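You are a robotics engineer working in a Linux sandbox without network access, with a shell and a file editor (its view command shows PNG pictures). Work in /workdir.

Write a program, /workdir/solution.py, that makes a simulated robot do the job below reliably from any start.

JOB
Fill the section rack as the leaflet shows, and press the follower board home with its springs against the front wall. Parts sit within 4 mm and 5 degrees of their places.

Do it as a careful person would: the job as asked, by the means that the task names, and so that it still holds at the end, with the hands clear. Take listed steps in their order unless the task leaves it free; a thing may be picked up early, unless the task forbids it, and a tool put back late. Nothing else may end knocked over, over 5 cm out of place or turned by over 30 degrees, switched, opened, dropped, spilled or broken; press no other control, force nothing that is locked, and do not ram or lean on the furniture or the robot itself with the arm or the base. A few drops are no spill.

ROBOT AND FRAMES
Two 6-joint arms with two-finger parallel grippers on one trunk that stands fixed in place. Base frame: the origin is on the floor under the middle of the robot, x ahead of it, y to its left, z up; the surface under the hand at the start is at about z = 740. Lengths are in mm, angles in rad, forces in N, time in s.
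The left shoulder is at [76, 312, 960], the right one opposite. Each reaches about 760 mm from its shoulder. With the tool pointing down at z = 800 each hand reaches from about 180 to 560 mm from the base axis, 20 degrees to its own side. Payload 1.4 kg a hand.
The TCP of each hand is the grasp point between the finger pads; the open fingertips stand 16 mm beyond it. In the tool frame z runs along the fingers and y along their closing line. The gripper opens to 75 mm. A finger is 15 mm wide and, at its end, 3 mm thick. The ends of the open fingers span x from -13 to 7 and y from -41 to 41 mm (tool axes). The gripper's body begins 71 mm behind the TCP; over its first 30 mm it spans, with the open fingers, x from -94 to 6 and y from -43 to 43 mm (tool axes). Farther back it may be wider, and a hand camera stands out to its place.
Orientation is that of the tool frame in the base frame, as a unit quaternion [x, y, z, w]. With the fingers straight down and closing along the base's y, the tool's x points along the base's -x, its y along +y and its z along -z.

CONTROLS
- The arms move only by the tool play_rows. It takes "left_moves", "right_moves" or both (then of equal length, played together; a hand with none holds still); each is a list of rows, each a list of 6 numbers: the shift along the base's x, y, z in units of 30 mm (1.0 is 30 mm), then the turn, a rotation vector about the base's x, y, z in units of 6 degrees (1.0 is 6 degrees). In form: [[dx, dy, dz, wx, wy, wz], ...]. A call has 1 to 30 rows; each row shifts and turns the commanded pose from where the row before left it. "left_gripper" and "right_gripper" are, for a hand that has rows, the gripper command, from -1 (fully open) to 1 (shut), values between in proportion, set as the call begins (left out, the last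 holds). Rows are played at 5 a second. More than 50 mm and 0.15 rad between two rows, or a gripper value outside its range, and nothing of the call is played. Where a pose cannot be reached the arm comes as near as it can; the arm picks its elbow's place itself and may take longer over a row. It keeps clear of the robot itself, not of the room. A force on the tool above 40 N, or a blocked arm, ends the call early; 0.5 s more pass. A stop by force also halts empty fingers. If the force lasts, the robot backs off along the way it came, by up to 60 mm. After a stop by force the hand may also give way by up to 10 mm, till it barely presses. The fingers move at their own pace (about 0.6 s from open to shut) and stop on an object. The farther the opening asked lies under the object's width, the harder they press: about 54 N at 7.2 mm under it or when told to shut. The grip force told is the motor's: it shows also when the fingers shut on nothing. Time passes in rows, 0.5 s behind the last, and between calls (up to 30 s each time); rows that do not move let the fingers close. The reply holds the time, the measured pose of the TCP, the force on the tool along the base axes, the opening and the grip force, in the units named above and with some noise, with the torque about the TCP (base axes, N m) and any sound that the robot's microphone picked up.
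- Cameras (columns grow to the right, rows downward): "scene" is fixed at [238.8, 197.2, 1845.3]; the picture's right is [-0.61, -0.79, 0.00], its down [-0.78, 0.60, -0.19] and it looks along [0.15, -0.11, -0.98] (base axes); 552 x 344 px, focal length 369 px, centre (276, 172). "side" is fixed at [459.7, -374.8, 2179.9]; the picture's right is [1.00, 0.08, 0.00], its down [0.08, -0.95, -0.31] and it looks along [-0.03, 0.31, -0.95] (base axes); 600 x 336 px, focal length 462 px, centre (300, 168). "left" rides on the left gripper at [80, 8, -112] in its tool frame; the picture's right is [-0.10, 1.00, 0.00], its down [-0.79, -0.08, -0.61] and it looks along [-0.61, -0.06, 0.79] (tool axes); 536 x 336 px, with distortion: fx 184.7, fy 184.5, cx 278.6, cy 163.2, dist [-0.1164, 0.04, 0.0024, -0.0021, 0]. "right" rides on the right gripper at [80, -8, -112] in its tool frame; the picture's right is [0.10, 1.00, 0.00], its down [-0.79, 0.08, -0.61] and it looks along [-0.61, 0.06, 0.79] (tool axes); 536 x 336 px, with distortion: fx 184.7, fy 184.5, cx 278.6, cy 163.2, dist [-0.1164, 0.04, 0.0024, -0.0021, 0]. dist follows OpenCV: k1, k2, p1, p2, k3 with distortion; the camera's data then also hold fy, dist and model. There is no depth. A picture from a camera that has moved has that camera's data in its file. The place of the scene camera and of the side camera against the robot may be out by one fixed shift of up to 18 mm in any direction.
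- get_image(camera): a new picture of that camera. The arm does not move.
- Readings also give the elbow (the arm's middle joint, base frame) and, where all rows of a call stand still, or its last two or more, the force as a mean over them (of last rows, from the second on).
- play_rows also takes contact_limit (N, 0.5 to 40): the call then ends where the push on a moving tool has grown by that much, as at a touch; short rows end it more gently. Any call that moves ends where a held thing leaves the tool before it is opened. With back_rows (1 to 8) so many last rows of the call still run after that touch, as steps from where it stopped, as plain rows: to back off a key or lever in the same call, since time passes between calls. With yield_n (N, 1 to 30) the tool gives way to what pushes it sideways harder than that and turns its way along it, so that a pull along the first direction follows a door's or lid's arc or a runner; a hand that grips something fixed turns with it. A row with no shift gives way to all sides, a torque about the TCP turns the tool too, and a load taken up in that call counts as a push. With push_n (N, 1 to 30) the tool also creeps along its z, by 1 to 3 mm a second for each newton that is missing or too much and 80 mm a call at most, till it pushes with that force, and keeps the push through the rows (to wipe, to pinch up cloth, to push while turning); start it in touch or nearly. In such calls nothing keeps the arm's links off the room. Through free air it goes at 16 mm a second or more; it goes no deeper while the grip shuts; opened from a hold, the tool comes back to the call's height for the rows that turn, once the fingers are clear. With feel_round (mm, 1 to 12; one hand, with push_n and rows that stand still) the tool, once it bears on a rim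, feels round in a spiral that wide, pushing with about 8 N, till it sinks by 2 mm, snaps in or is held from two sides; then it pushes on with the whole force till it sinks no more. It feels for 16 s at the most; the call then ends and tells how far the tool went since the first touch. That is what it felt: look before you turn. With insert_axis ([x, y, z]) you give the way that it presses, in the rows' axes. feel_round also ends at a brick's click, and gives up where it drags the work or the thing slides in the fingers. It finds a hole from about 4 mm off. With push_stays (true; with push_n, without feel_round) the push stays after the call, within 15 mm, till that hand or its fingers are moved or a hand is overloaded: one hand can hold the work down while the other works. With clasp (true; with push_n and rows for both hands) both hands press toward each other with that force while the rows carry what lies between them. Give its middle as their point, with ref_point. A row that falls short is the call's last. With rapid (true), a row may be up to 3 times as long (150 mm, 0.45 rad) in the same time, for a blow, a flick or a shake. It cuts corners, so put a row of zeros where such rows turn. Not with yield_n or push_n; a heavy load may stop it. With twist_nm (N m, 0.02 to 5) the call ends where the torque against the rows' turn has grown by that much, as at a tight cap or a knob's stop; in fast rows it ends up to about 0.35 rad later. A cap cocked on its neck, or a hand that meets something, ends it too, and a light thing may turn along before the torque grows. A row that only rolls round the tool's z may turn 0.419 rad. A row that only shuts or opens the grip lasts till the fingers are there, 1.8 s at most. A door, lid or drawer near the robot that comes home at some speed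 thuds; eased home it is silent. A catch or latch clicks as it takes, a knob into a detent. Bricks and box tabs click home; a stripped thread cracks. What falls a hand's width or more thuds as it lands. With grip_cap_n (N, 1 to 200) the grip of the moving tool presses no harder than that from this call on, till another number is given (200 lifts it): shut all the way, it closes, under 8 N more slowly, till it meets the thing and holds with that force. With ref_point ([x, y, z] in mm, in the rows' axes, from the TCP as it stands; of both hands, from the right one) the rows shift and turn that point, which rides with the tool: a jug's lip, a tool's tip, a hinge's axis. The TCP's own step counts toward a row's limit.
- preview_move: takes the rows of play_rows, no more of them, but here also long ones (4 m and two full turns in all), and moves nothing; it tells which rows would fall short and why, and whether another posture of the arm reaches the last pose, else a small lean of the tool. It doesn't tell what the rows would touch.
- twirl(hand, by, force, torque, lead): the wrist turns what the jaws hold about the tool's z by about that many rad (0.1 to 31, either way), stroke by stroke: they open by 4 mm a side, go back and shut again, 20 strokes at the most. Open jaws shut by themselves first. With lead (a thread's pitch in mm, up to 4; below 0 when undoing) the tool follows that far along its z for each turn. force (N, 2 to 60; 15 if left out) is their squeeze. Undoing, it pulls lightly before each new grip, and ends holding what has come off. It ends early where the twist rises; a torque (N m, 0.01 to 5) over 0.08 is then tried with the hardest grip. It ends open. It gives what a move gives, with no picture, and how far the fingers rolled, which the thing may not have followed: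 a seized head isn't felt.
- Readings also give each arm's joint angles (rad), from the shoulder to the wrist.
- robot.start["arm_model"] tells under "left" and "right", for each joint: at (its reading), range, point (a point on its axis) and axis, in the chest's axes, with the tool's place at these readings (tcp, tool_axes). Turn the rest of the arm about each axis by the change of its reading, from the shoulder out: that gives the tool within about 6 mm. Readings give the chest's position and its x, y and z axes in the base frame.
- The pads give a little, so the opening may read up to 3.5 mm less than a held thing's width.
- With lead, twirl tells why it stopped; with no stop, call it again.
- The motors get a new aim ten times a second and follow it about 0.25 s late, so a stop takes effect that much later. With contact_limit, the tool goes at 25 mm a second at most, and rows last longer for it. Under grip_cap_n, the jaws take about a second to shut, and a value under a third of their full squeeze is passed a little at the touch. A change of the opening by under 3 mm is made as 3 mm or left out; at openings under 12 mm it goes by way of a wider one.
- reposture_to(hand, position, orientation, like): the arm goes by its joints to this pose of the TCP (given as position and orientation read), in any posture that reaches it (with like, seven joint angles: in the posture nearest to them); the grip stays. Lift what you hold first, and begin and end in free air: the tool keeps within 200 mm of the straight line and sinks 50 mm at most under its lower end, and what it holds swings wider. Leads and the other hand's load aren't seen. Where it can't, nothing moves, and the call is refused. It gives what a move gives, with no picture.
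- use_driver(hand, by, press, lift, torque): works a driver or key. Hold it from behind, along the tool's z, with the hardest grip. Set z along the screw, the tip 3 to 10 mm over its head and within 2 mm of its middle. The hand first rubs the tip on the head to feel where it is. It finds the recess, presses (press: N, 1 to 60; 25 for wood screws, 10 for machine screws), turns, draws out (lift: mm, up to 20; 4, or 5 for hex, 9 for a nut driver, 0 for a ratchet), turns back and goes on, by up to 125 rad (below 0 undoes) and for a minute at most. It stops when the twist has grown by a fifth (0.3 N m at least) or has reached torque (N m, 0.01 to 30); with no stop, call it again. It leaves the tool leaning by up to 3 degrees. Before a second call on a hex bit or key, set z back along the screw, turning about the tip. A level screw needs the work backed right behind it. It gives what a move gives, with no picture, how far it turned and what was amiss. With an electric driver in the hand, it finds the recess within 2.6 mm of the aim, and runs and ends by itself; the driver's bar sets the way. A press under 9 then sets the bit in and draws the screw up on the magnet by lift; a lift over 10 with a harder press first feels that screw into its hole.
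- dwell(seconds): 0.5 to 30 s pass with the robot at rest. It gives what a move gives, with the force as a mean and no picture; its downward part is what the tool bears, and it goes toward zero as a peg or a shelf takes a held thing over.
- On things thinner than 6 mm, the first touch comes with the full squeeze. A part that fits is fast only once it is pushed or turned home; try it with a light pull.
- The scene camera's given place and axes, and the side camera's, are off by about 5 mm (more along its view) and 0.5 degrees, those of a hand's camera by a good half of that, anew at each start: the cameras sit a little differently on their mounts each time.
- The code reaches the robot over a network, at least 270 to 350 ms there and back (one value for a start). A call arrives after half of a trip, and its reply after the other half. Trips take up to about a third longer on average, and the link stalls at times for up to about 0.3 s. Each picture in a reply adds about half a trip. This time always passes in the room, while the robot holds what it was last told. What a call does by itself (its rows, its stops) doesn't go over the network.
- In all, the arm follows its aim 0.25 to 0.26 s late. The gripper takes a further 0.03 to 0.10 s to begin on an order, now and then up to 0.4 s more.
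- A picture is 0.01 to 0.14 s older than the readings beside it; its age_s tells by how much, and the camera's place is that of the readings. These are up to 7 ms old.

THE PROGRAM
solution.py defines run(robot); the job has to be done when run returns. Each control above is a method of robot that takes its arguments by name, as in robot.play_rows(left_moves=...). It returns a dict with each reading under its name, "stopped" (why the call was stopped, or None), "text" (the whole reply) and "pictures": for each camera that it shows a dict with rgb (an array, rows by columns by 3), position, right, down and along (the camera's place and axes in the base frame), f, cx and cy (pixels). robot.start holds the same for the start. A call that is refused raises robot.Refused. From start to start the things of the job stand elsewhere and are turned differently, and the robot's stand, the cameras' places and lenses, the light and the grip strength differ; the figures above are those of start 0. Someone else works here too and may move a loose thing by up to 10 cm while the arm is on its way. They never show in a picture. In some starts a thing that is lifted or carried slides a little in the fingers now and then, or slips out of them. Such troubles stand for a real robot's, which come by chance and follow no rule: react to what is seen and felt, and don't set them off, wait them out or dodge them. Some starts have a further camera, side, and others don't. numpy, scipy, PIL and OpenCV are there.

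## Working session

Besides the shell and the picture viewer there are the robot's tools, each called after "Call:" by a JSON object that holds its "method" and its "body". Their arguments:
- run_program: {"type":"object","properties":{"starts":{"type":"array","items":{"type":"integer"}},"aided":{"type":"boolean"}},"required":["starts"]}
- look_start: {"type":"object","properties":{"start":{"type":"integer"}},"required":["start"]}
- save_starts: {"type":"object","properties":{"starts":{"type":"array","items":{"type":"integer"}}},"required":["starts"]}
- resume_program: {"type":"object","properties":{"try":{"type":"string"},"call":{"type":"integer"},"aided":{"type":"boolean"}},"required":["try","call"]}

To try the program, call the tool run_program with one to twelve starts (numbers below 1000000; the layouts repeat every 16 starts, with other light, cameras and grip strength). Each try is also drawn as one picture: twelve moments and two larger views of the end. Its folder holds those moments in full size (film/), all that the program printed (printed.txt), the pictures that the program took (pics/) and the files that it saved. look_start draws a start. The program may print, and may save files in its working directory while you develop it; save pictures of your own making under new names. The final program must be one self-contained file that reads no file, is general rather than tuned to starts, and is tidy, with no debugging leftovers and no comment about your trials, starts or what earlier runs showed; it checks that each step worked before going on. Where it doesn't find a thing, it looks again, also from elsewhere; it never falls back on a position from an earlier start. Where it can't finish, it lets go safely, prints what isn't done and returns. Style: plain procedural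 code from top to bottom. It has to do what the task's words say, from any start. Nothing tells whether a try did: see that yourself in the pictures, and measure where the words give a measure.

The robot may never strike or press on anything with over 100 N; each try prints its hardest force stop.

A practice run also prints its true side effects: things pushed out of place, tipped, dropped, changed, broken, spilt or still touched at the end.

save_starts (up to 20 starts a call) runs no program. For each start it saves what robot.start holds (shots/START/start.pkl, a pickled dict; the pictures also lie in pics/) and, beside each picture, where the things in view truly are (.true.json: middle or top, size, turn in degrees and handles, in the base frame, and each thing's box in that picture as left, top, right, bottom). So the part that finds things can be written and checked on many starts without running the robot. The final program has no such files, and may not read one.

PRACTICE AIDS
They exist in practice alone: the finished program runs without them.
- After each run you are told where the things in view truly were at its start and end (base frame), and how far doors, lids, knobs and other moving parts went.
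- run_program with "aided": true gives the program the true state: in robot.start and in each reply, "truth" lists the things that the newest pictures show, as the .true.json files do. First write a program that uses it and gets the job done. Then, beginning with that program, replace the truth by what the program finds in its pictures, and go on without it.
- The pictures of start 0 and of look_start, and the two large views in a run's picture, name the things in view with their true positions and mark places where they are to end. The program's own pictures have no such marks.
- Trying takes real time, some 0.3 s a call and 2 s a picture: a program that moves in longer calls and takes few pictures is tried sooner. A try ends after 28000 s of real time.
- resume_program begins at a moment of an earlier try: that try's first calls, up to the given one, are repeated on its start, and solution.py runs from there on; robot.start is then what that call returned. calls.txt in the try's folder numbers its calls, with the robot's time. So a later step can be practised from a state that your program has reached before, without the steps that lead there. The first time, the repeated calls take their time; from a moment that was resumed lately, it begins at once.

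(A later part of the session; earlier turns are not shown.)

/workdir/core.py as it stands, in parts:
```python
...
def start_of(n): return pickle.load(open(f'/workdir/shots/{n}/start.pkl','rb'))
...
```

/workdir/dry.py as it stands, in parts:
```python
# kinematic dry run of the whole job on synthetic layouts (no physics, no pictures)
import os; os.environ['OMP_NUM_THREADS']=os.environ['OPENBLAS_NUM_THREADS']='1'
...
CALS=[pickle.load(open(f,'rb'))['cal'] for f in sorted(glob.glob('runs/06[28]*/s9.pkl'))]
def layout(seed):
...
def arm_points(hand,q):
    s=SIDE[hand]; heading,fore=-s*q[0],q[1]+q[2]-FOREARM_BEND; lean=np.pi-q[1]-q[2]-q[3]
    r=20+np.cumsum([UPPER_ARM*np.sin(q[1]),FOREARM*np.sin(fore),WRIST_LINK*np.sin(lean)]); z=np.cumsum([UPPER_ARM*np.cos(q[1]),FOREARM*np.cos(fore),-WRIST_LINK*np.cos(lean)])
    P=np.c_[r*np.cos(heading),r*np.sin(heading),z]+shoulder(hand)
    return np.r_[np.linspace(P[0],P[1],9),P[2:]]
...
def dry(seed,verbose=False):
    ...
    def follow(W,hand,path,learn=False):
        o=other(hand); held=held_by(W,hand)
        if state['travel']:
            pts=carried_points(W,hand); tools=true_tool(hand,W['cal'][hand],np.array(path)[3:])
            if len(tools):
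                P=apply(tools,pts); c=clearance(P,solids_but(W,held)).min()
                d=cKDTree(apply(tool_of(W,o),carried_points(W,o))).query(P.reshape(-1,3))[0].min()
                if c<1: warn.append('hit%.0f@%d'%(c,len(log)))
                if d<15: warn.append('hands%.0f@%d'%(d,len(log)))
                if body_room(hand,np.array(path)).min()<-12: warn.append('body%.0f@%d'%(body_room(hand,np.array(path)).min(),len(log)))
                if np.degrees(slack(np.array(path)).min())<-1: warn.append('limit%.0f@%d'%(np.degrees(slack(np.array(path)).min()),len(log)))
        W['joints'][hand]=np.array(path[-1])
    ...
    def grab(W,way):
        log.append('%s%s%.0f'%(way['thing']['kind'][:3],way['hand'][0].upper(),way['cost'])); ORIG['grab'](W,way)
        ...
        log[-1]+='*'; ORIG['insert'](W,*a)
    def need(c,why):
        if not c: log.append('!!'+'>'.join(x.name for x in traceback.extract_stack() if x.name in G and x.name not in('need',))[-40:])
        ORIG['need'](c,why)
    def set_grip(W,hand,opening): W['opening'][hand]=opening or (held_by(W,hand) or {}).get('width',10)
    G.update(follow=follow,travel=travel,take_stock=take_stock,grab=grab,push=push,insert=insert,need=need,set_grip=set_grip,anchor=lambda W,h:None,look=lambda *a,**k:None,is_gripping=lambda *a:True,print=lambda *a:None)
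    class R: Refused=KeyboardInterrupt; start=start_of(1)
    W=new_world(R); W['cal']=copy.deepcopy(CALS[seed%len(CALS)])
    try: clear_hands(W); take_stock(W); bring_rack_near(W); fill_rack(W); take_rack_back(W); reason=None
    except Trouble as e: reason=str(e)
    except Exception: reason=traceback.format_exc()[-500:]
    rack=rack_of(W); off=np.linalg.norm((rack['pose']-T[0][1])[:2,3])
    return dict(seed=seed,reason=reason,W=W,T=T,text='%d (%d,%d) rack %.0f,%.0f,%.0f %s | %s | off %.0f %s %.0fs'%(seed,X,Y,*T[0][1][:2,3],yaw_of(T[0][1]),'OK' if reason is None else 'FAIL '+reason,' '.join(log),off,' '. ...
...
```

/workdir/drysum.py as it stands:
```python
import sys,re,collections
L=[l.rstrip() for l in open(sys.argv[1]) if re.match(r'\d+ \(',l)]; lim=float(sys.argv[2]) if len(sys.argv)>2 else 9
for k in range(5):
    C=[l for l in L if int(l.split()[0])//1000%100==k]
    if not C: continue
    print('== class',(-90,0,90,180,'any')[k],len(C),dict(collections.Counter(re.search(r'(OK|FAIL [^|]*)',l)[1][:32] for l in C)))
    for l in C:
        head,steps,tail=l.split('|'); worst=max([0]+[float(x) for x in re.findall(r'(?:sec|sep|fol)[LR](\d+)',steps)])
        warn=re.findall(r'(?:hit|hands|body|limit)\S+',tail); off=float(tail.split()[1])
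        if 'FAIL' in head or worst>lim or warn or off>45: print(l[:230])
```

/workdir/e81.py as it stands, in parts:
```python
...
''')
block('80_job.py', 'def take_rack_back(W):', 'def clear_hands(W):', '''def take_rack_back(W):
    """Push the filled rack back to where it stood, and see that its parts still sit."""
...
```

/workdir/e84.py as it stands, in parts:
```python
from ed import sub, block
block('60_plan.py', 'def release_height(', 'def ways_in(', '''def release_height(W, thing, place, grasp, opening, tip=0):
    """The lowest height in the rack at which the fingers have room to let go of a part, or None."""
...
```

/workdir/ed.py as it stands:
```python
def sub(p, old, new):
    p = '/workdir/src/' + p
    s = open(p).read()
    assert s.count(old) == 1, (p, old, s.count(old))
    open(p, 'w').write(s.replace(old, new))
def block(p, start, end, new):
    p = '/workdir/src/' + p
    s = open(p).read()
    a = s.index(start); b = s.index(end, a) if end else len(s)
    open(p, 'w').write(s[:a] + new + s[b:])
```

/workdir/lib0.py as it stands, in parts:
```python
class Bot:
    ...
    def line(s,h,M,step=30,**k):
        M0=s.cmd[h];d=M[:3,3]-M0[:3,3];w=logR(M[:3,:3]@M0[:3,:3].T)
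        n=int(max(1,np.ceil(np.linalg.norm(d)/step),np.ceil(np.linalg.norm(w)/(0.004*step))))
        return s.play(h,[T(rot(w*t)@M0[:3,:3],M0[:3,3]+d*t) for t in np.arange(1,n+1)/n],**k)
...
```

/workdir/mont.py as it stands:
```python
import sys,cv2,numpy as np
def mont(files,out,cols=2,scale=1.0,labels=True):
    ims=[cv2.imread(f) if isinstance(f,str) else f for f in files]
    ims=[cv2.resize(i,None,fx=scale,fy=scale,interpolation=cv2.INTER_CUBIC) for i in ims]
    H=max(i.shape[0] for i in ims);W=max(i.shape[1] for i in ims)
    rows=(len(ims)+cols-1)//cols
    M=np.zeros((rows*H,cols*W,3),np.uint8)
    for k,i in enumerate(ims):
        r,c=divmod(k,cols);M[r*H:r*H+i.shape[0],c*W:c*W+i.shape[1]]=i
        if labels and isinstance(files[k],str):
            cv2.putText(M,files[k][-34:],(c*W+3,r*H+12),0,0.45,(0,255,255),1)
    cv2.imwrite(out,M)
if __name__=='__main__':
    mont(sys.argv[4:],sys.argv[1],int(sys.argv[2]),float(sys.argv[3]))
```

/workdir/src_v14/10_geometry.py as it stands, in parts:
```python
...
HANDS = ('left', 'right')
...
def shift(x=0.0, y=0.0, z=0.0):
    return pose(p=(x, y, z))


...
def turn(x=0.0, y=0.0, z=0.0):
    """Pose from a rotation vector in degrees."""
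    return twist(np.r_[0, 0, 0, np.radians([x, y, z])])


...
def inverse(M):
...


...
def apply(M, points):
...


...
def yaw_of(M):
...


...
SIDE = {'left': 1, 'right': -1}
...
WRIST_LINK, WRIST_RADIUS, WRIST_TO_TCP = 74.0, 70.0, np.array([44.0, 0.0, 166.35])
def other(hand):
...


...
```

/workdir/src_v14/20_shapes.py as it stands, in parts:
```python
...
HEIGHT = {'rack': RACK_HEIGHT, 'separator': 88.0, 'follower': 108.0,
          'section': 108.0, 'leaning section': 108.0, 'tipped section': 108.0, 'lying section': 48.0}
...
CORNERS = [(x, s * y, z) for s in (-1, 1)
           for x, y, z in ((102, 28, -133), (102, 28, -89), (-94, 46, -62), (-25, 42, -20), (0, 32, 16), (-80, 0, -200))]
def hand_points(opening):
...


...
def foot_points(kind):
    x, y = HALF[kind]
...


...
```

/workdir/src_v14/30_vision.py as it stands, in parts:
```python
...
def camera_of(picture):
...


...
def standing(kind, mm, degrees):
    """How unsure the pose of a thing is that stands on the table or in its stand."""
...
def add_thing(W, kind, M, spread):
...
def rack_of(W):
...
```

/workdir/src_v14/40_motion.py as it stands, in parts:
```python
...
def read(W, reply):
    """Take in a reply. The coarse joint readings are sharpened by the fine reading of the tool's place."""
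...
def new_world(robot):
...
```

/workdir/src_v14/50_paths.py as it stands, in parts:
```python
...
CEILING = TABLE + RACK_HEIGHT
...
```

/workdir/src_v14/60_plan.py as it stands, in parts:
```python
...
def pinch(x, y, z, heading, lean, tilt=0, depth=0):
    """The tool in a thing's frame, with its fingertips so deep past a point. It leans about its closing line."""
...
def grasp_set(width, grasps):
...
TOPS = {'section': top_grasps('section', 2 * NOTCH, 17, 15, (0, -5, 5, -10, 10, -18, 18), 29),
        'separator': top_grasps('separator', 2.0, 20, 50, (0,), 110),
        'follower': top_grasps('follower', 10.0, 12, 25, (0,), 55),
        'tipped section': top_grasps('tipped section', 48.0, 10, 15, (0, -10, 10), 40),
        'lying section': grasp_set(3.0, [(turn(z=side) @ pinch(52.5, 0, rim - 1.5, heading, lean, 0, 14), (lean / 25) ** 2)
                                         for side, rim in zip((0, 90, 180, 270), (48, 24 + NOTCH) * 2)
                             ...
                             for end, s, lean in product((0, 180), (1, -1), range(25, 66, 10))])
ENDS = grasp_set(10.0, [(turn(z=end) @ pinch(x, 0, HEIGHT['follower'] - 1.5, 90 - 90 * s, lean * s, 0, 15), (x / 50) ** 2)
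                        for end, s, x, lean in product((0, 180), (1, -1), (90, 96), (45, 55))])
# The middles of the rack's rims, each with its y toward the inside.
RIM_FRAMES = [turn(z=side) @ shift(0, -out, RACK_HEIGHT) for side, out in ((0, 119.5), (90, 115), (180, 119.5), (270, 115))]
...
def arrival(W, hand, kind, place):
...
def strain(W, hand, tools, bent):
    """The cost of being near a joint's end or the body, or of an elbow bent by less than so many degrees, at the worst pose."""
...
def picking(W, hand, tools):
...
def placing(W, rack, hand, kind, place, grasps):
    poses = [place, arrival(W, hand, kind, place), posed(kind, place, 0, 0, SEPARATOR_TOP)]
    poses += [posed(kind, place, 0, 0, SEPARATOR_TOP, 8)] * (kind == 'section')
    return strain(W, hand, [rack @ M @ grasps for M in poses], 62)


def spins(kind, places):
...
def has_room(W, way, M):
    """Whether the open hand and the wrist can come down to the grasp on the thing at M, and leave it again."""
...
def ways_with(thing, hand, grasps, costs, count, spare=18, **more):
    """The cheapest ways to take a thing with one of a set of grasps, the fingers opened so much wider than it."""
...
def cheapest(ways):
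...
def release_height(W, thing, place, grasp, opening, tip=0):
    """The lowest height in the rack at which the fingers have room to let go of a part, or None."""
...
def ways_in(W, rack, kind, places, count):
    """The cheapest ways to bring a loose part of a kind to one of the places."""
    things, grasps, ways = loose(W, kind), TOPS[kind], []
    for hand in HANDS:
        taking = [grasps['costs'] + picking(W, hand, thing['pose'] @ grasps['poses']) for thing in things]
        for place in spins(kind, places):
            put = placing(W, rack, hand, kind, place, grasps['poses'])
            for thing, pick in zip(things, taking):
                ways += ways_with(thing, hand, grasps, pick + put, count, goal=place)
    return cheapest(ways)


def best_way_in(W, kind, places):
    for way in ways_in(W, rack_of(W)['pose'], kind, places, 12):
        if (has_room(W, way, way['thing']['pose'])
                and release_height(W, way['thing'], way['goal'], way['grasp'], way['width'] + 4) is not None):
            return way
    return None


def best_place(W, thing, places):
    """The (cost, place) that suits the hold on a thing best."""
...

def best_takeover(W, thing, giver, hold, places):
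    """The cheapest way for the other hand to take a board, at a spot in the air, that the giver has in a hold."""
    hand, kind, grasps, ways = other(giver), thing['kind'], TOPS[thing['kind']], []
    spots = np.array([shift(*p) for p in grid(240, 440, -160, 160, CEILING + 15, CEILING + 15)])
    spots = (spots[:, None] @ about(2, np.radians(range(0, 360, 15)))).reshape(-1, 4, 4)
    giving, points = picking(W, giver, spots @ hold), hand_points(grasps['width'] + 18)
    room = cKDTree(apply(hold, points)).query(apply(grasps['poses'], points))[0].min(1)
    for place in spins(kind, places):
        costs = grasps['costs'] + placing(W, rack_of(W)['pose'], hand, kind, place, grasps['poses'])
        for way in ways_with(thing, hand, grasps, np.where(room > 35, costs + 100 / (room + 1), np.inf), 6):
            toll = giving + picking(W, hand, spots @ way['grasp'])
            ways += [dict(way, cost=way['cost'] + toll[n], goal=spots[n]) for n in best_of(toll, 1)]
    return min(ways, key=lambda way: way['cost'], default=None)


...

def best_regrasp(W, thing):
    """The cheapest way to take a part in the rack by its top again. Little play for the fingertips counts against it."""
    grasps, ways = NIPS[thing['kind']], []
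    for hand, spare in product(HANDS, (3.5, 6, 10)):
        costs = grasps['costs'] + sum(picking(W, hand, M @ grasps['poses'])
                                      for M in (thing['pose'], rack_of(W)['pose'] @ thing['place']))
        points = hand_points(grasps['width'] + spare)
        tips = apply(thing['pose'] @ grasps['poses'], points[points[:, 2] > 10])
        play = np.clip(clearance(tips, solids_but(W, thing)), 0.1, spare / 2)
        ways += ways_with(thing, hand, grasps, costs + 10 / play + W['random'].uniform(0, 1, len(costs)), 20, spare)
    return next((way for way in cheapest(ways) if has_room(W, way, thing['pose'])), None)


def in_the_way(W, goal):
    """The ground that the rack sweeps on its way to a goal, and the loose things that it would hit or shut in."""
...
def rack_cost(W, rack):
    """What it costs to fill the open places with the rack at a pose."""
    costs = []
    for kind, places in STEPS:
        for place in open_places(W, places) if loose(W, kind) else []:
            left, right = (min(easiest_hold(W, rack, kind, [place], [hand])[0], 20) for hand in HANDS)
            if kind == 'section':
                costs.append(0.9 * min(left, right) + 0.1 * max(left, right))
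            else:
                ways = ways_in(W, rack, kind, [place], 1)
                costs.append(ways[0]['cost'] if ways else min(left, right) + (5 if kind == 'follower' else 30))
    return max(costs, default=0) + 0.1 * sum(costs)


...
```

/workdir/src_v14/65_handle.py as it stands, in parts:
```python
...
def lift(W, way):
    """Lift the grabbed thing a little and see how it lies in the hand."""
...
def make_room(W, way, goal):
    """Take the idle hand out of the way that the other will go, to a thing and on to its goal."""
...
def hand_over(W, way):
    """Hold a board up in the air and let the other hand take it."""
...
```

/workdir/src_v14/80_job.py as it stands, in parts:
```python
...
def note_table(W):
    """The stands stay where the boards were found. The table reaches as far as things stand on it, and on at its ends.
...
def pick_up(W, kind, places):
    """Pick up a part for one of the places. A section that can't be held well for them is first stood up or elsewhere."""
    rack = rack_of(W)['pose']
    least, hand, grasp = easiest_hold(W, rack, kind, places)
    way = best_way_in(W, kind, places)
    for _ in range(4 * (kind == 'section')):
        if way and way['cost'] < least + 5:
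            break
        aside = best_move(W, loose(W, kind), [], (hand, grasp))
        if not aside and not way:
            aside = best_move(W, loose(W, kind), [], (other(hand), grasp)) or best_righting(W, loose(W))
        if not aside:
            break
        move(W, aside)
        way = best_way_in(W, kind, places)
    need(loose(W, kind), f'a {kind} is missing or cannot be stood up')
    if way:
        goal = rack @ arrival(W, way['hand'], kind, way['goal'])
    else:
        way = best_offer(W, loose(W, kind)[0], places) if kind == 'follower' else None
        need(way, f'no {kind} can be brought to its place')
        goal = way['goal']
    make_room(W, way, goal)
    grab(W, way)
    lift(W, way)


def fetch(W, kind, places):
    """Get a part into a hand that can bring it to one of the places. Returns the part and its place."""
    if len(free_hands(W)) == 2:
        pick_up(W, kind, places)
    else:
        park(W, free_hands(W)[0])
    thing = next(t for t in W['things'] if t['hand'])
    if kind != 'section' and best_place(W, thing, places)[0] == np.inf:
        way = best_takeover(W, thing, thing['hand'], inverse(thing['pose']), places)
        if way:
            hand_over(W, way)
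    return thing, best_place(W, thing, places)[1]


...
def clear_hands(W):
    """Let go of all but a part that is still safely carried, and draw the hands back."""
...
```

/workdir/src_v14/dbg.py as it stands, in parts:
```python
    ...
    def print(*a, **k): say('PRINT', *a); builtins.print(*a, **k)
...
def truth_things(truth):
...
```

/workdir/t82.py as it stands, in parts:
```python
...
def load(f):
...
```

```bash
cd /workdir; python3 - <<'E'
from ed import *
sub('60_plan.py','''ENDS = grasp_set(10.0, [(turn(z=end) @ pinch(x, 0, HEIGHT['follower'] - 1.5, 90 - 90 * s, lean * s, 0, 15), (x / 50) ** 2)
                        for end, s, x, lean in product((0, 180), (1, -1), (90, 96), (45, 55))])
''','''# Held by a corner, beyond its springs, the follower has room for the other hand.
TOPS['follower'] = grasp_set(10.0, list(zip(TOPS['follower']['poses'], TOPS['follower']['costs']))
                             + [(turn(z=end) @ pinch(82, 0, 96, 90 - 90 * s, lean * s), lean / 25)
                                for end, s, lean in product((0, 180), (1, -1), (45, 55, 70))])
# The poses in the air at which it may change hands.
MEETINGS = np.array([shift(x, y, CEILING + 15 + 2 * abs(pitch)) @ turn(z=yaw) @ turn(y=pitch) @ turn(x=roll)
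                     for x, y, yaw, pitch, roll in product((280, 350, 420), range(-150, 151, 75), range(0, 360, 15),
                                                           (0, -20, 20), (0, -20, 20))])
''')
sub('60_plan.py','''    return strain(W, hand, [rack @ M @ grasps for M in poses], 62)
''','''    return np.where(np.abs(grasps[..., 0, 3]) > 85, np.inf, strain(W, hand, [rack @ M @ grasps for M in poses], 62))


def meeting(W, hand, hold):
    """What it costs a hand to have the follower in a hold at each pose in the air, with the wrist on its own side."""
    tools = MEETINGS @ hold
    aside = SIDE[hand] * (apply(tools, [-WRIST_TO_TCP])[:, 0, 1] - MEETINGS[:, 1, 3])
    is_clear = (aside > 20) & (apply(tools, CORNERS)[..., 2].min(1) > CEILING + 15)
    return np.where(is_clear, picking(W, hand, tools) + 3 * (1 - MEETINGS[:, 2, 2]), np.inf)


def passes(W, giver, holds):
    """From each of a giver's holds on the follower to each grasp of the other hand: the cost, and the pose in the air."""
    grasps, points, costs, spots = TOPS['follower']['poses'], hand_points(28), [], []
    taking = np.array([meeting(W, other(giver), grasp) for grasp in grasps])
    for hold in holds:
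        room = cKDTree(apply(hold, points)).query(apply(grasps, points), distance_upper_bound=120)[0].min(1)
        both = meeting(W, giver, hold) + taking
        costs.append(np.where(room > 30, 3 + (60 / (room + 1)) ** 2 + both.min(1), np.inf))
        spots.append(MEETINGS[both.argmin(1)])
    return np.array(costs), spots


def onward(W, rack, kind, place):
    """For each hand and top grasp, what it costs to bring a part to a place. The follower may change hands three times."""
    grasps = TOPS[kind]
    costs = puts = {hand: placing(W, rack, hand, kind, place, grasps['poses']) for hand in HANDS}
    if kind == 'follower':
        if 'passes' not in W:
            table = passes(W, 'left', grasps['poses'])[0]
            W['passes'] = {'left': table, 'right': table.T}
        for _ in range(3):
            costs = {hand: np.minimum(puts[hand], (W['passes'][hand] + grasps['costs'] + costs[other(hand)]).min(1))
                     for hand in HANDS}
    return {hand: grasps['costs'] + costs[hand] for hand in HANDS}
''')
block('60_plan.py','''    for hand in HANDS:
        taking = [grasps''','''def best_way_in''','''    taking = [(thing, hand, picking(W, hand, thing['pose'] @ grasps['poses'])) for thing, hand in product(things, HANDS)]
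    for place in spins(kind, places):
        costs = onward(W, rack, kind, place)
        for thing, hand, pick in taking:
            ways += ways_with(thing, hand, grasps, pick + costs[hand], count, goal=place)
    return cheapest(ways)


''')
sub('60_plan.py','''        if (has_room(W, way, way['thing']['pose'])
                and release_height(W, way['thing'], way['goal'], way['grasp'], way['width'] + 4) is not None):
''','''        if has_room(W, way, way['thing']['pose']) and (
                kind != 'section' or release_height(W, way['thing'], way['goal'], way['grasp'], way['width'] + 4)):
''')
block('60_plan.py','def best_takeover','def best_regrasp','''def best_takeover(W, thing, place):
    """The cheapest way for the other hand to take over the follower, or None if it is better placed as it is held."""
    hand = other(thing['hand'])
    (costs,), (spots,) = passes(W, thing['hand'], [inverse(thing['pose'])])
    costs = costs + onward(W, rack_of(W)['pose'], 'follower', place)[hand]
    if costs.min() >= best_place(W, thing, [place])[0]:
        return None
    return ways_with(thing, hand, TOPS['follower'], costs, 1, goal=spots[costs.argmin()])[0]


''')
sub('60_plan.py',"min(left, right) + (5 if kind == 'follower' else 30))","min(left, right) + 30)")
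block('80_job.py',"    if way:\n        goal = rack @ arrival","    grab(W, way)\n    lift(W, way)\n\n\ndef fetch",'''    need(way, f'no {kind} can be brought to its place')
    make_room(W, way, rack @ arrival(W, way['hand'], kind, way['goal']))
''')
block('80_job.py',"    if kind != 'section' and best_place","    return thing, best_place",'''    for _ in range(5 * (kind == 'follower')):
        way = best_takeover(W, thing, places[0])
        if not way:
            break
        hand_over(W, way)
''')
E
grep -n "ENDS\|best_offer" src/*.py; python3 - <<'E'
from core import *
print(np.abs(TOPS['follower']['poses'][:,0,3]).round()[-14:], np.abs(TOPS['separator']['poses'][:,0,3]).max())
E
```

```text
[27. 23. 93. 95. 97. 93. 95. 97. 93. 95. 97. 93. 95. 97.] 52.29430574540419
```

```bash
cd /workdir; python3 - <<'E'
s=open('dry.py').read()
s=s.replace("                if d<15: warn","""                if held and np.minimum(np.maximum(P[...,0]-170,P[...,2]-910),P[...,0]-110).min()<-12: warn.append('load%.0f@%d'%(np.minimum(np.maximum(P[...,0]-170,P[...,2]-910),P[...,0]-110).min(),len(log)))
                A=cKDTree(arm_points(o,W['joints'][o])); d2=min(A.query(P.reshape(-1,3))[0].min()-40,min(A.query(arm_points(hand,q))[0].min() for q in path)-80)
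                if d2<10: warn.append('arms%.0f@%d'%(d2,len(log)))
                if d<15: warn""")
s=s.replace("    try: clear_hands(W);","""    f='v/passes%d.pkl'%(seed%len(CALS))
    if os.path.exists(f): W['passes']=pickle.load(open(f,'rb'))
    try: clear_hands(W);""")
s=s.replace("    rack=rack_of(W); off","    if 'passes' in W and not os.path.exists(f): pickle.dump(W['passes'],open(f+str(seed),'wb')); os.rename(f+str(seed),f)\n    rack=rack_of(W); off")
open('dry.py','w').write(s)
s=open('drysum.py').read().replace("hit|hands|body|limit","hit|hands|body|limit|load|arms").replace("(?:sec|sep|fol)[LR]","(?:sec|sep)[LR]")
open('drysum.py','w').write(s)
E
timeout 570 python3 dry.py '[4000+n for n in range(50)]' > v/dry1.txt; cut -c1-250 v/dry1.txt
```

```text
4000 (525,150) rack 501,134,-93 OK | racL8 sepL1* sepL0* sepL0* secL0* secL1* secL0* secL0* secR1* secR2 secL0* secL4 secL0* secR6 secL0* folR1* pushL0 | off 6  31s
4001 (525,50) rack 483,47,-74 FAIL no section can be brought to its place | secR0 secR1 racR7 sepL2* sepL1* sepL1* secL2* secR18* secL1* secR4* secR0* secL1* secL4* !!run>fill_rack>fetch>pick_up | off 72  27s
4002 (375,100) rack 336,82,-147 OK | sepL0* sepL0* sepL0* secR0* secL0* secR0* secL0* secL0* secR2* secL4 secL1* secR4 secL0* folR18* | off 0  18s
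4003 (375,-50) rack 380,-57,-128 FAIL no separator can be brought to its place | !!run>fill_rack>fetch>pick_up | off 0  10s
4004 (525,100) rack 493,92,44 FAIL a pose is out of the left arm's reach | secL0 secL1 racL8 racL7 sepL0* sepL0* sepL0* secL0* secL0* secL0* secL1* secL2* secL5* secR2* secR5 secL1* folR8 folL6* pushL0 !!eck_parts>seat_parts>press>travel>travel | off
4005 (525,0) rack 551,-14,56 FAIL no separator can be brought to its place | secL1 racL10 racL7 sepL5* !!run>fill_rack>fetch>pick_up | off 108  32s
4006 (375,100) rack 412,85,-34 OK | sepL0* sepL0* sepL0* secL0* secL1* secL0* secL1* secL2* secR4* secR5* secL9 secR1* folR4* | off 0  17s
4007 (475,150) rack 449,133,141 OK | sepL0* sepL0* sepL0* secL0* secL1* secL0* secL1* secL0* secL1* secR2 secL0* secR7 secL2* folL14 folR10 folL5* | off 0  23s
4008 (475,100) rack 495,76,56 FAIL a pose is out of the left arm's reach | secL0 racL8 sepL0* sepL0* sepL0* secL0* secL0* secL0* secL0* secL0* secL2* secR1* secR7 secL3* folR16 folL15 folR6* pushL0 !!eck_parts>seat_parts>press>travel>travel | off 39 
4009 (525,0) rack 542,1,-165 OK | secL1 secL1 racR9 sepL4* sepL1* sepL0* secR0* secR1* secR0* secL3* secL0* secL1* secR5* secL5 secL1* folR3* pushL0 pushL0 | off 0  37s
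4010 (425,0) rack 392,4,97 OK | racL5 sepL0* sepL0* sepL1* secR0* secL0* secL0* secR0* secR0* secL1* secR1* secL1* folR14 folL13 folR5* | off 20  21s
4011 (425,150) rack 443,132,2 OK | sepL0* sepL0* sepL0* secL0* secL1* secL0* secL1* secL0* secL1* secL1* secR4 secL2* folR14 folL13 folR6* | off 0  22s
4012 (525,0) rack 546,6,119 FAIL no section can be brought to its place | racR9 sepL1* sepL1* sepL2* secL0* secR1* secL1* secR4* secL1* secR23* secL7* secR5 secR0 secR0 secR0 !!run>fill_rack>fetch>pick_up | off 80  24s
4013 (425,0) rack 464,-25,-25 OK | racL7 sepL0* sepL0* sepL0* secL0* secL1* secR0* secR1* secR0* secR1* secR1* secL2* folR0* pushL0 | off 16  21s
4014 (375,150) rack 383,134,-179 OK | sepL0* sepL0* sepL0* secL0* secL1* secL0* secL0* secL1* secR1 secL0* secL3 secL3* secR12 secL0* folR17 folL17 folR10 folL5* | off 0 hands15@17 body-20@17 27s
4015 (425,0) rack 394,-19,-114 OK | secL1 secL2 racL6 sepL6* sepL0* sepL0* secR1* secL4* secL0* secL0* secR0* secL1* secR0* secR2* folR1* pushL0 | off 24  22s
4016 (475,50) rack 473,57,-49 OK | secL0 racR8 sepL0* sepL0* sepL0* secL0* secL2* secL0* secL1* secL4* secL4* secR1* secR5* folR9 folL7* pushL0 pushL0 | off 0  29s
4017 (525,0) rack 565,-11,-5 FAIL no hand can push the rack back | secR1 racL10 sepL0* sepL0* sepL0* secL0* secL1* secL0* secL3* secR0* secR2* secR0* secR4 secR1* folR8 folL6* pushL1 !!run>take_rack_back>best_push | off 27  42s
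4018 (525,100) rack 554,87,27 FAIL a pose is out of the left arm's reach | secL1 racL10 sepL0* sepL0* sepL1* secL0* secL0* secL0* secL1* secR1* secL7* secR1* secR5 secL6* folR8 folL6* pushL0 !!eck_parts>seat_parts>press>travel>travel | off 73  39s
4019 (475,150) rack 489,140,179 OK | sepL1* sepL0* sepL0* secL0* secL2* secL0* secL1* secL0* secL2* secL1* secR3 secL1* folL15 folR10 folL5* | off 0  25s
4020 (425,100) rack 459,100,89 OK | racL7 sepL0* sepL0* sepL0* secL0* secL0* secL0* secL0* secL0* secL1* secL2* secR3 secL0* folR18 folL18 folR12 folL6* pushL0 | off 19 body-15@17 30s
4021 (525,50) rack 532,56,156 OK | secL0 racL9 sepL0* sepL0* sepL0* secL0* secL2* secL0* secL1* secL5* secR2 secL2* secR5 secL0* secR16 secL1* folR24 folL19 folR13 folL4* pushL0 pushR0 | off 0  43s
4022 (375,0) rack 337,-25,14 OK | sepL0* sepL0* sepL0* secL0* secL0* secR0* secR1* secR0* secL3* secR3* secL4 secR3* folR12 folL12 folR5* | off 0 body-20@10 load-25@10 load-14@11 21s
4023 (425,200) rack 400,196,-8 OK | sepL0* sepL0* sepL0* secL0* secL0* secL0* secL0* secL0* secL1* secL2* secR4 secL0* folR15 folL14 folR6* | off 0  23s
4024 (375,0) rack 372,-25,-163 OK | racL5 sepL2* sepL0* sepL0* secR0* secR1* secR0* secL2* secL0* secL1* secL4 secL1* secR9 secL0* folR1* | off 20  10s
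4025 (475,100) rack 464,107,158 FAIL no section can be brought to its place | sepL0* sepL0* sepL0* secL0* secL1* secL0* secL1* secL1* secL1* secR1 secL0* !!run>fill_rack>fetch>pick_up | off 0  9s
4026 (425,0) rack 455,-10,-33 OK | racL7 sepL0* sepL0* sepL1* secL0* secL1* secL0* secR1* secR0* secR0* secL1* secR1* folR0* pushL0 pushR0 | off 0  12s
4027 (475,0) rack 490,-14,149 OK | racL8 sepL1* sepL1* sepL1* secR0* secR0* secR0* secR1* secL0* secL2* secL1* secR8 secL2* folR19 folL18 folR10 folL5* pushL0 pushR0 | off 0 hands15@16 body-20@16 20s
4028 (375,150) rack 366,126,33 OK | sepL0* sepL0* sepL0* secL0* secL0* secL0* secL0* secL1* secR1 secL0* secL4 secL0* secR12 secR1 secL1* folR13 folL13 folR5* | off 0 load-26@14 load-22@15 15s
4029 (525,50) rack 523,44,17 OK | racR9 sepL1* sepL1* sepL4* secL0* secL2* secL1* secL6* secR1* secR0 secR0 secR0 secR0 secR22* secR4 secR1* secL4 secL3 secR5* folR18 folL17 folR5* pushL0 | off 12  27s
4030 (425,50) rack 397,27,143 OK | sepL0* sepL0* sepL0* secL0* secR0* secL0* secL1* secL0* secL5* secR2 secL0* secR3 secL2* folR18 folL18 folR10 folL5* | off 0 hands15@16 15s
4031 (375,100) rack 399,96,-153 OK | secR1 racL6 sepL1* sepL0* sepL0* secR0* secR2* secL0* secL1* secL0* secL4 secL1* secR7 secL0* secR5 secL0* folR2* pushR0 | off 18 load-14@13 load-19@14 14s
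4032 (425,150) rack 412,124,-88 OK | racL6 sepL0* sepL0* sepL0* secL0* secL1* secL0* secL0* secL0* secL1* secL1* secR5* folR1* pushL0 | off 2  12s
4033 (375,0) rack 359,-28,-22 OK | sepL0* sepL0* sepL1* secL0* secL1* secL0* secR1* secR0* secR0* secR4* secR4* folR2* | off 0  6s
4034 (475,50) rack 513,58,133 OK | racR9 sepL0* sepL0* sepL0* secL0* secL1* secL0* secL1* secL1* secL2* secR3 secL1* secR4 secL2* folR20 folL20 folR10 folL5* pushL0 pushL0 | off 0 hands15@17 25s
4035 (375,100) rack 370,106,-136 OK | sepL0* sepL0* sepL0* secR0* secL1* secL0* secL0* secR1* secR1 secL0* secL4 secL2* secR5 secL0* folR5* | off 0 load-14@11 10s
4036 (525,0) rack 546,-3,-8 OK | secL0 racL9 sepL0* sepL0* sepL1* secL0* secL1* secL0* secR6* secR1* secR2* secR4* secL6 secR1* folR8 folL6* pushL0 | off 22  29s
4037 (375,50) rack 378,25,132 OK | sepL0* sepL0* sepL0* secL0* secR0* secL0* secL1* secL4* secR4* secR4 secL0* secR7 secL4* folR18 folL17 folR10 folL5* | off 0 load-44@12 body-34@12 hands15@16 14s
4038 (525,-100) rack 553,-87,-134 FAIL no separator can be brought to its place | secR1 secR1 racR9 !!run>fill_rack>fetch>pick_up | off 102  31s
4039 (375,50) rack 393,24,-40 OK | secR1 racL6 sepL0* sepL0* sepL0* secL0* secL1* secL0* secL1* secR1* secR2* secR4* secR6 secR1* folR4* | off 20  11s
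4040 (425,0) rack 464,-7,-160 OK | racR7 sepL1* sepL0* sepL0* secR0* secR1* secL0* secR1* secL0* secL1* secL0* secL4* folR2* pushL0 pushL0 | off 0  11s
4041 (425,0) rack 464,-5,-82 OK | racL7 sepL1* sepL0* sepL0* secR0* secL1* secL0* secR1* secL0* secR0* secL0* secR1* folR0* pushR0 | off 13  17s
4042 (525,50) rack 486,46,-106 FAIL no separator can be brought to its place | racL7 !!run>fill_rack>fetch>pick_up | off 40  5s
4043 (525,50) rack 533,35,-60 OK | secL1 secL2 racR9 racL7 sepL0* sepL0* sepL0* secL0* secL2* secL0* secL1* secL4* secR1 secL1* secR4* secR5 secL0* folR8 folL6* pushL0 pushL0 | off 0  29s
4044 (525,150) rack 549,126,4 FAIL a pose is out of the left arm's reach | racL9 sepL0* sepL0* sepL0* secL0* secL0* secL0* secL1* secL2* secR1 secL1* secL4 secL0* secR14 secL2* folR7 folL5* pushL0 pushL0 !!>check_parts>seat_parts>press>go_through | o
4045 (375,50) rack 379,38,123 OK | sepL0* sepL0* sepL0* secL0* secR0* secL0* secL1* secL4* secR4* secR5 secL0* secR3 secL2* folR18 folL18 folR10 folL5* | off 0 load-33@10 body-20@10 hands15@16 15s
4046 (425,0) rack 428,-22,146 OK | sepL1* sepL1* sepL1* secR0* secR0* secL0* secR1* secL0* secL2* secL1* secR3 secL2* folR18 folL18 folR10 folL5* | off 0  15s
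4047 (375,0) rack 416,-0,-174 OK | racL6 sepL1* sepL0* sepL0* secR0* secR0* secR0* secL2* secL0* secL1* secL3 secL1* secR16 secL4* folR1* pushR0 | off 13 load-14@13 load-15@14 body-13@14 13s
4048 (475,-50) rack 475,-42,-108 FAIL no hand can push the rack back | secL1 secR2 racR7 sepL5* sepL0* sepL0* secR1* secR3* secR0* secL1* secL0* secR1* secR0* secL1* folR0* pushL0 !!run>take_rack_back>best_push | off 26  37s
4049 (425,50) rack 385,53,151 OK | sepL0* sepL0* sepL0* secL0* secR0* secL0* secL1* secL0* secL2* secL2* secR3 secL0* folR18 folL18 folR10 folL5* | off 0 hands15@15 14s
```

```bash
cd /workdir; cat > d5.py <<'E'
from dry import *
def world(seed):
    X,Y,T=layout(seed)
    class R: Refused=KeyboardInterrupt; start=start_of(1)
    W=new_world(R); W['cal']=copy.deepcopy(CALS[seed%len(CALS)])
    for k,M in T: add_thing(W,k,M,standing(k,1,1))
    note_table(W); W['passes']=pickle.load(open('v/passes%d.pkl'%(seed%len(CALS)),'rb')); return W
def things(W): return ' '.join('%s(%.0f,%.0f,%.0f)'%(t['kind'][:3],*t['pose'][:2,3],yaw_of(t['pose'])) for t in W['things'] if t['place'] is None)
if __name__=='__main__':
  for seed in eval(sys.argv[1]):
    W=world(seed); print(seed,things(W),W['table'][0].round()); rack=rack_of(W)['pose']
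    for dy in range(140,-101,-40):
        row=''
        for dx in range(-200,21,20):
            g=shift(dx,dy)@rack; b=in_the_way(W,g)[1]
            row+=' %4.0f%s%s'%(rack_cost(W,g),'!' if any(t['kind']!='section' for t in b) else len(b),'x' if apply(g,foot_points('rack'))[:,0].min()<=max(W['table'][0][0]-30,215) else ' ')
        print('%4d'%dy,row)
E
python3 d5.py "[4042,4003]" > v/t.txt & python3 d5.py "[2,18]"; wait; cat v/t.txt
```

```text
2 rac(533,3,-100) sep(525,389,0) sep(525,356,0) sep(525,321,0) fol(525,-360,180) sec(443,243,-96) sec(459,-222,-98) sec(540,226,-96) sec(537,-210,-88) sec(355,208,-106) sec(332,-130,-83) sec(636,225,-94) sec(670,-213,-80) [ 301. -525.]
 140     33x    33x    43x    54x    54x   144    454    604    654    683    703    753 
 100     34x    34x    43x    53x    63x   174    454    604    654    673    713    753 
  60     32x    32x    32x    42x    84x   384    483    603    653    683    713    743 
  20     12x    22x    32x    52x   142x   382    422    592    641    670    720    740 
 -20     11x    22x    42x    82x   362x   372    402    462    472    570    701    711 
 -60     33x    43x    83x   243x   363x   383    423    423    443    532    693    713 
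-100     43x    93x   273x   353x   363x   403    413    423    473    533    693    713 
18 rac(564,96,-100) sep(525,489,0) sep(525,456,0) sep(525,421,0) fol(525,-260,180) sec(443,339,-62) sec(436,-149,-93) sec(548,338,-95) sec(535,-136,-90) sec(352,332,-83) sec(358,-125,-81) sec(667,291,-77) sec(639,-115,-45) [ 321. -425.]
 140     84x   114x   154x   594x   594    634    664    684    733    803    803    813 
 100     53x    63x   403x   584x   594    634    684    713    783    803    803    823 
  60     51x    51x    81x   412x   582    632    673    682    743    803    813    833 
  20     40x    50x    70x   390x   500    610    650    680    730    760    810    831 
 -20     40x    40x    90x   380x   431    601    641    671    721    741    771    800 
 -60     34x    54x   154x   374x   394    483    633    663    712    732    752    782 
-100     34x    84x   354x   374x   394    444    534    664    704    723    743    763 
4042 rac(486,46,-106) sep(525,439,0) sep(525,406,0) sep(525,371,0) fol(525,-310,180) sec(460,267,-92) sec(447,-182,-97) sec(542,288,-92) sec(542,-196,-86) sec(355,290,-91) sec(351,-126,-85) sec(651,291,-70) sec(640,-200,-99) [ 323. -475.]
 140    562x   142x   123x    63x    43x    53x    63x   573x   583    593    664    683 
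 100    562x   112x    92x    42x    43x    53x    83x   423x   583    623    663    683 
  60    560x    50x    41x    32x    42x    52x    92x   392x   482    612    651    682 
  20    561x    31x    21x    31x    40x    50x   130x   370x   400    500    640    671 
 -20    562x    32x    12x    12x    32x    81x   361x   371x   391    441    521    660 
 -60    562x    32x    22x    22x    52x   183x   353x   373x   413    433    473    633 
-100    562x    33x    33x    53x   153x   353x   363x   383x   413    433    483    553 
4003 rac(380,-57,-128) sep(375,339,0) sep(375,306,0) sep(375,271,0) fol(375,-410,180) sec(299,172,-84) sec(288,-281,-111) sec(398,182,-95) sec(389,-303,-95) sec(202,182,-84) sec(191,-293,-93) sec(506,115,-60) sec(496,-269,-105) [ 164. -575.]
 140    702x   692x   622x   603x   583x   263x   233x    84x    74x   104x   363x   363 
 100    692x   672x   612x   602x   582x   253x    63x    53x   343x   353x   353x   393 
  60    692x   672x   602x   592x   572x   242x    41x   111x   342x   342x   373x   383 
  20    692x   622x   602x   582x   282x   231x   121x   341x   341x   371x   371x   381 
 -20    692x   622x   601x   581x   271x   191x   341x   341x   351x   371x   381x   401 
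 -60    693x   643x   613x   613x   383x   352x   352x   372x   372x   382x   402x   402 
-100    713x   673x   643x   633x   393x   383x   373x   383x   382x   402x   403x   413 
```

```bash
cd /workdir; cat > d6.py <<'E'
from core import *
ims=[]
for n in range(16):
    p=start_of(n)['pictures']['scene']; C=camera_of(p)
    xs,ys=np.meshgrid(np.arange(50,950,3.),np.arange(750,-750,-3.))
    P=apply(inverse(C),np.c_[xs.ravel(),ys.ravel(),0*xs.ravel()+740]); uv=(P[:,:2]/P[:,2:]*p['f']+[p['cx'],p['cy']]).reshape(xs.shape+(2,)).astype(np.float32)
    im=cv2.remap(np.ascontiguousarray(p['rgb'][...,::-1]),uv[...,0],uv[...,1],cv2.INTER_LINEAR)
    T=[]
    for f in glob.glob(f'shots/{n}/pics/*.true.json'): T+=truth_things(json.load(open(f))['things'])
    X=[M[0,3] for k,M in T if k=='follower'][0]; lo=min(apply(M,foot_points(k))[:,0].min() for k,M in T)
    for x in range(100,900,100): cv2.line(im,((x-50)//3,0),((x-50)//3,8),(0,255,255),1)
    for y in range(20,500,24): cv2.circle(im,(int(lo-50)//3,y),1,(0,0,255),-1); cv2.circle(im,(int(X-300-50)//3,y),1,(0,255,0),-1)
    cv2.putText(im,'%d X%d lo%d'%(n,X,lo),(90,25),0,.55,(0,0,255),2); ims.append(im)
cv2.imwrite('v/a.png',np.vstack([np.hstack((ims+[0*im]*2)[k:k+6]) for k in (0,6,12)]))
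E
python3 d6.py
```

```text
(no output)
```

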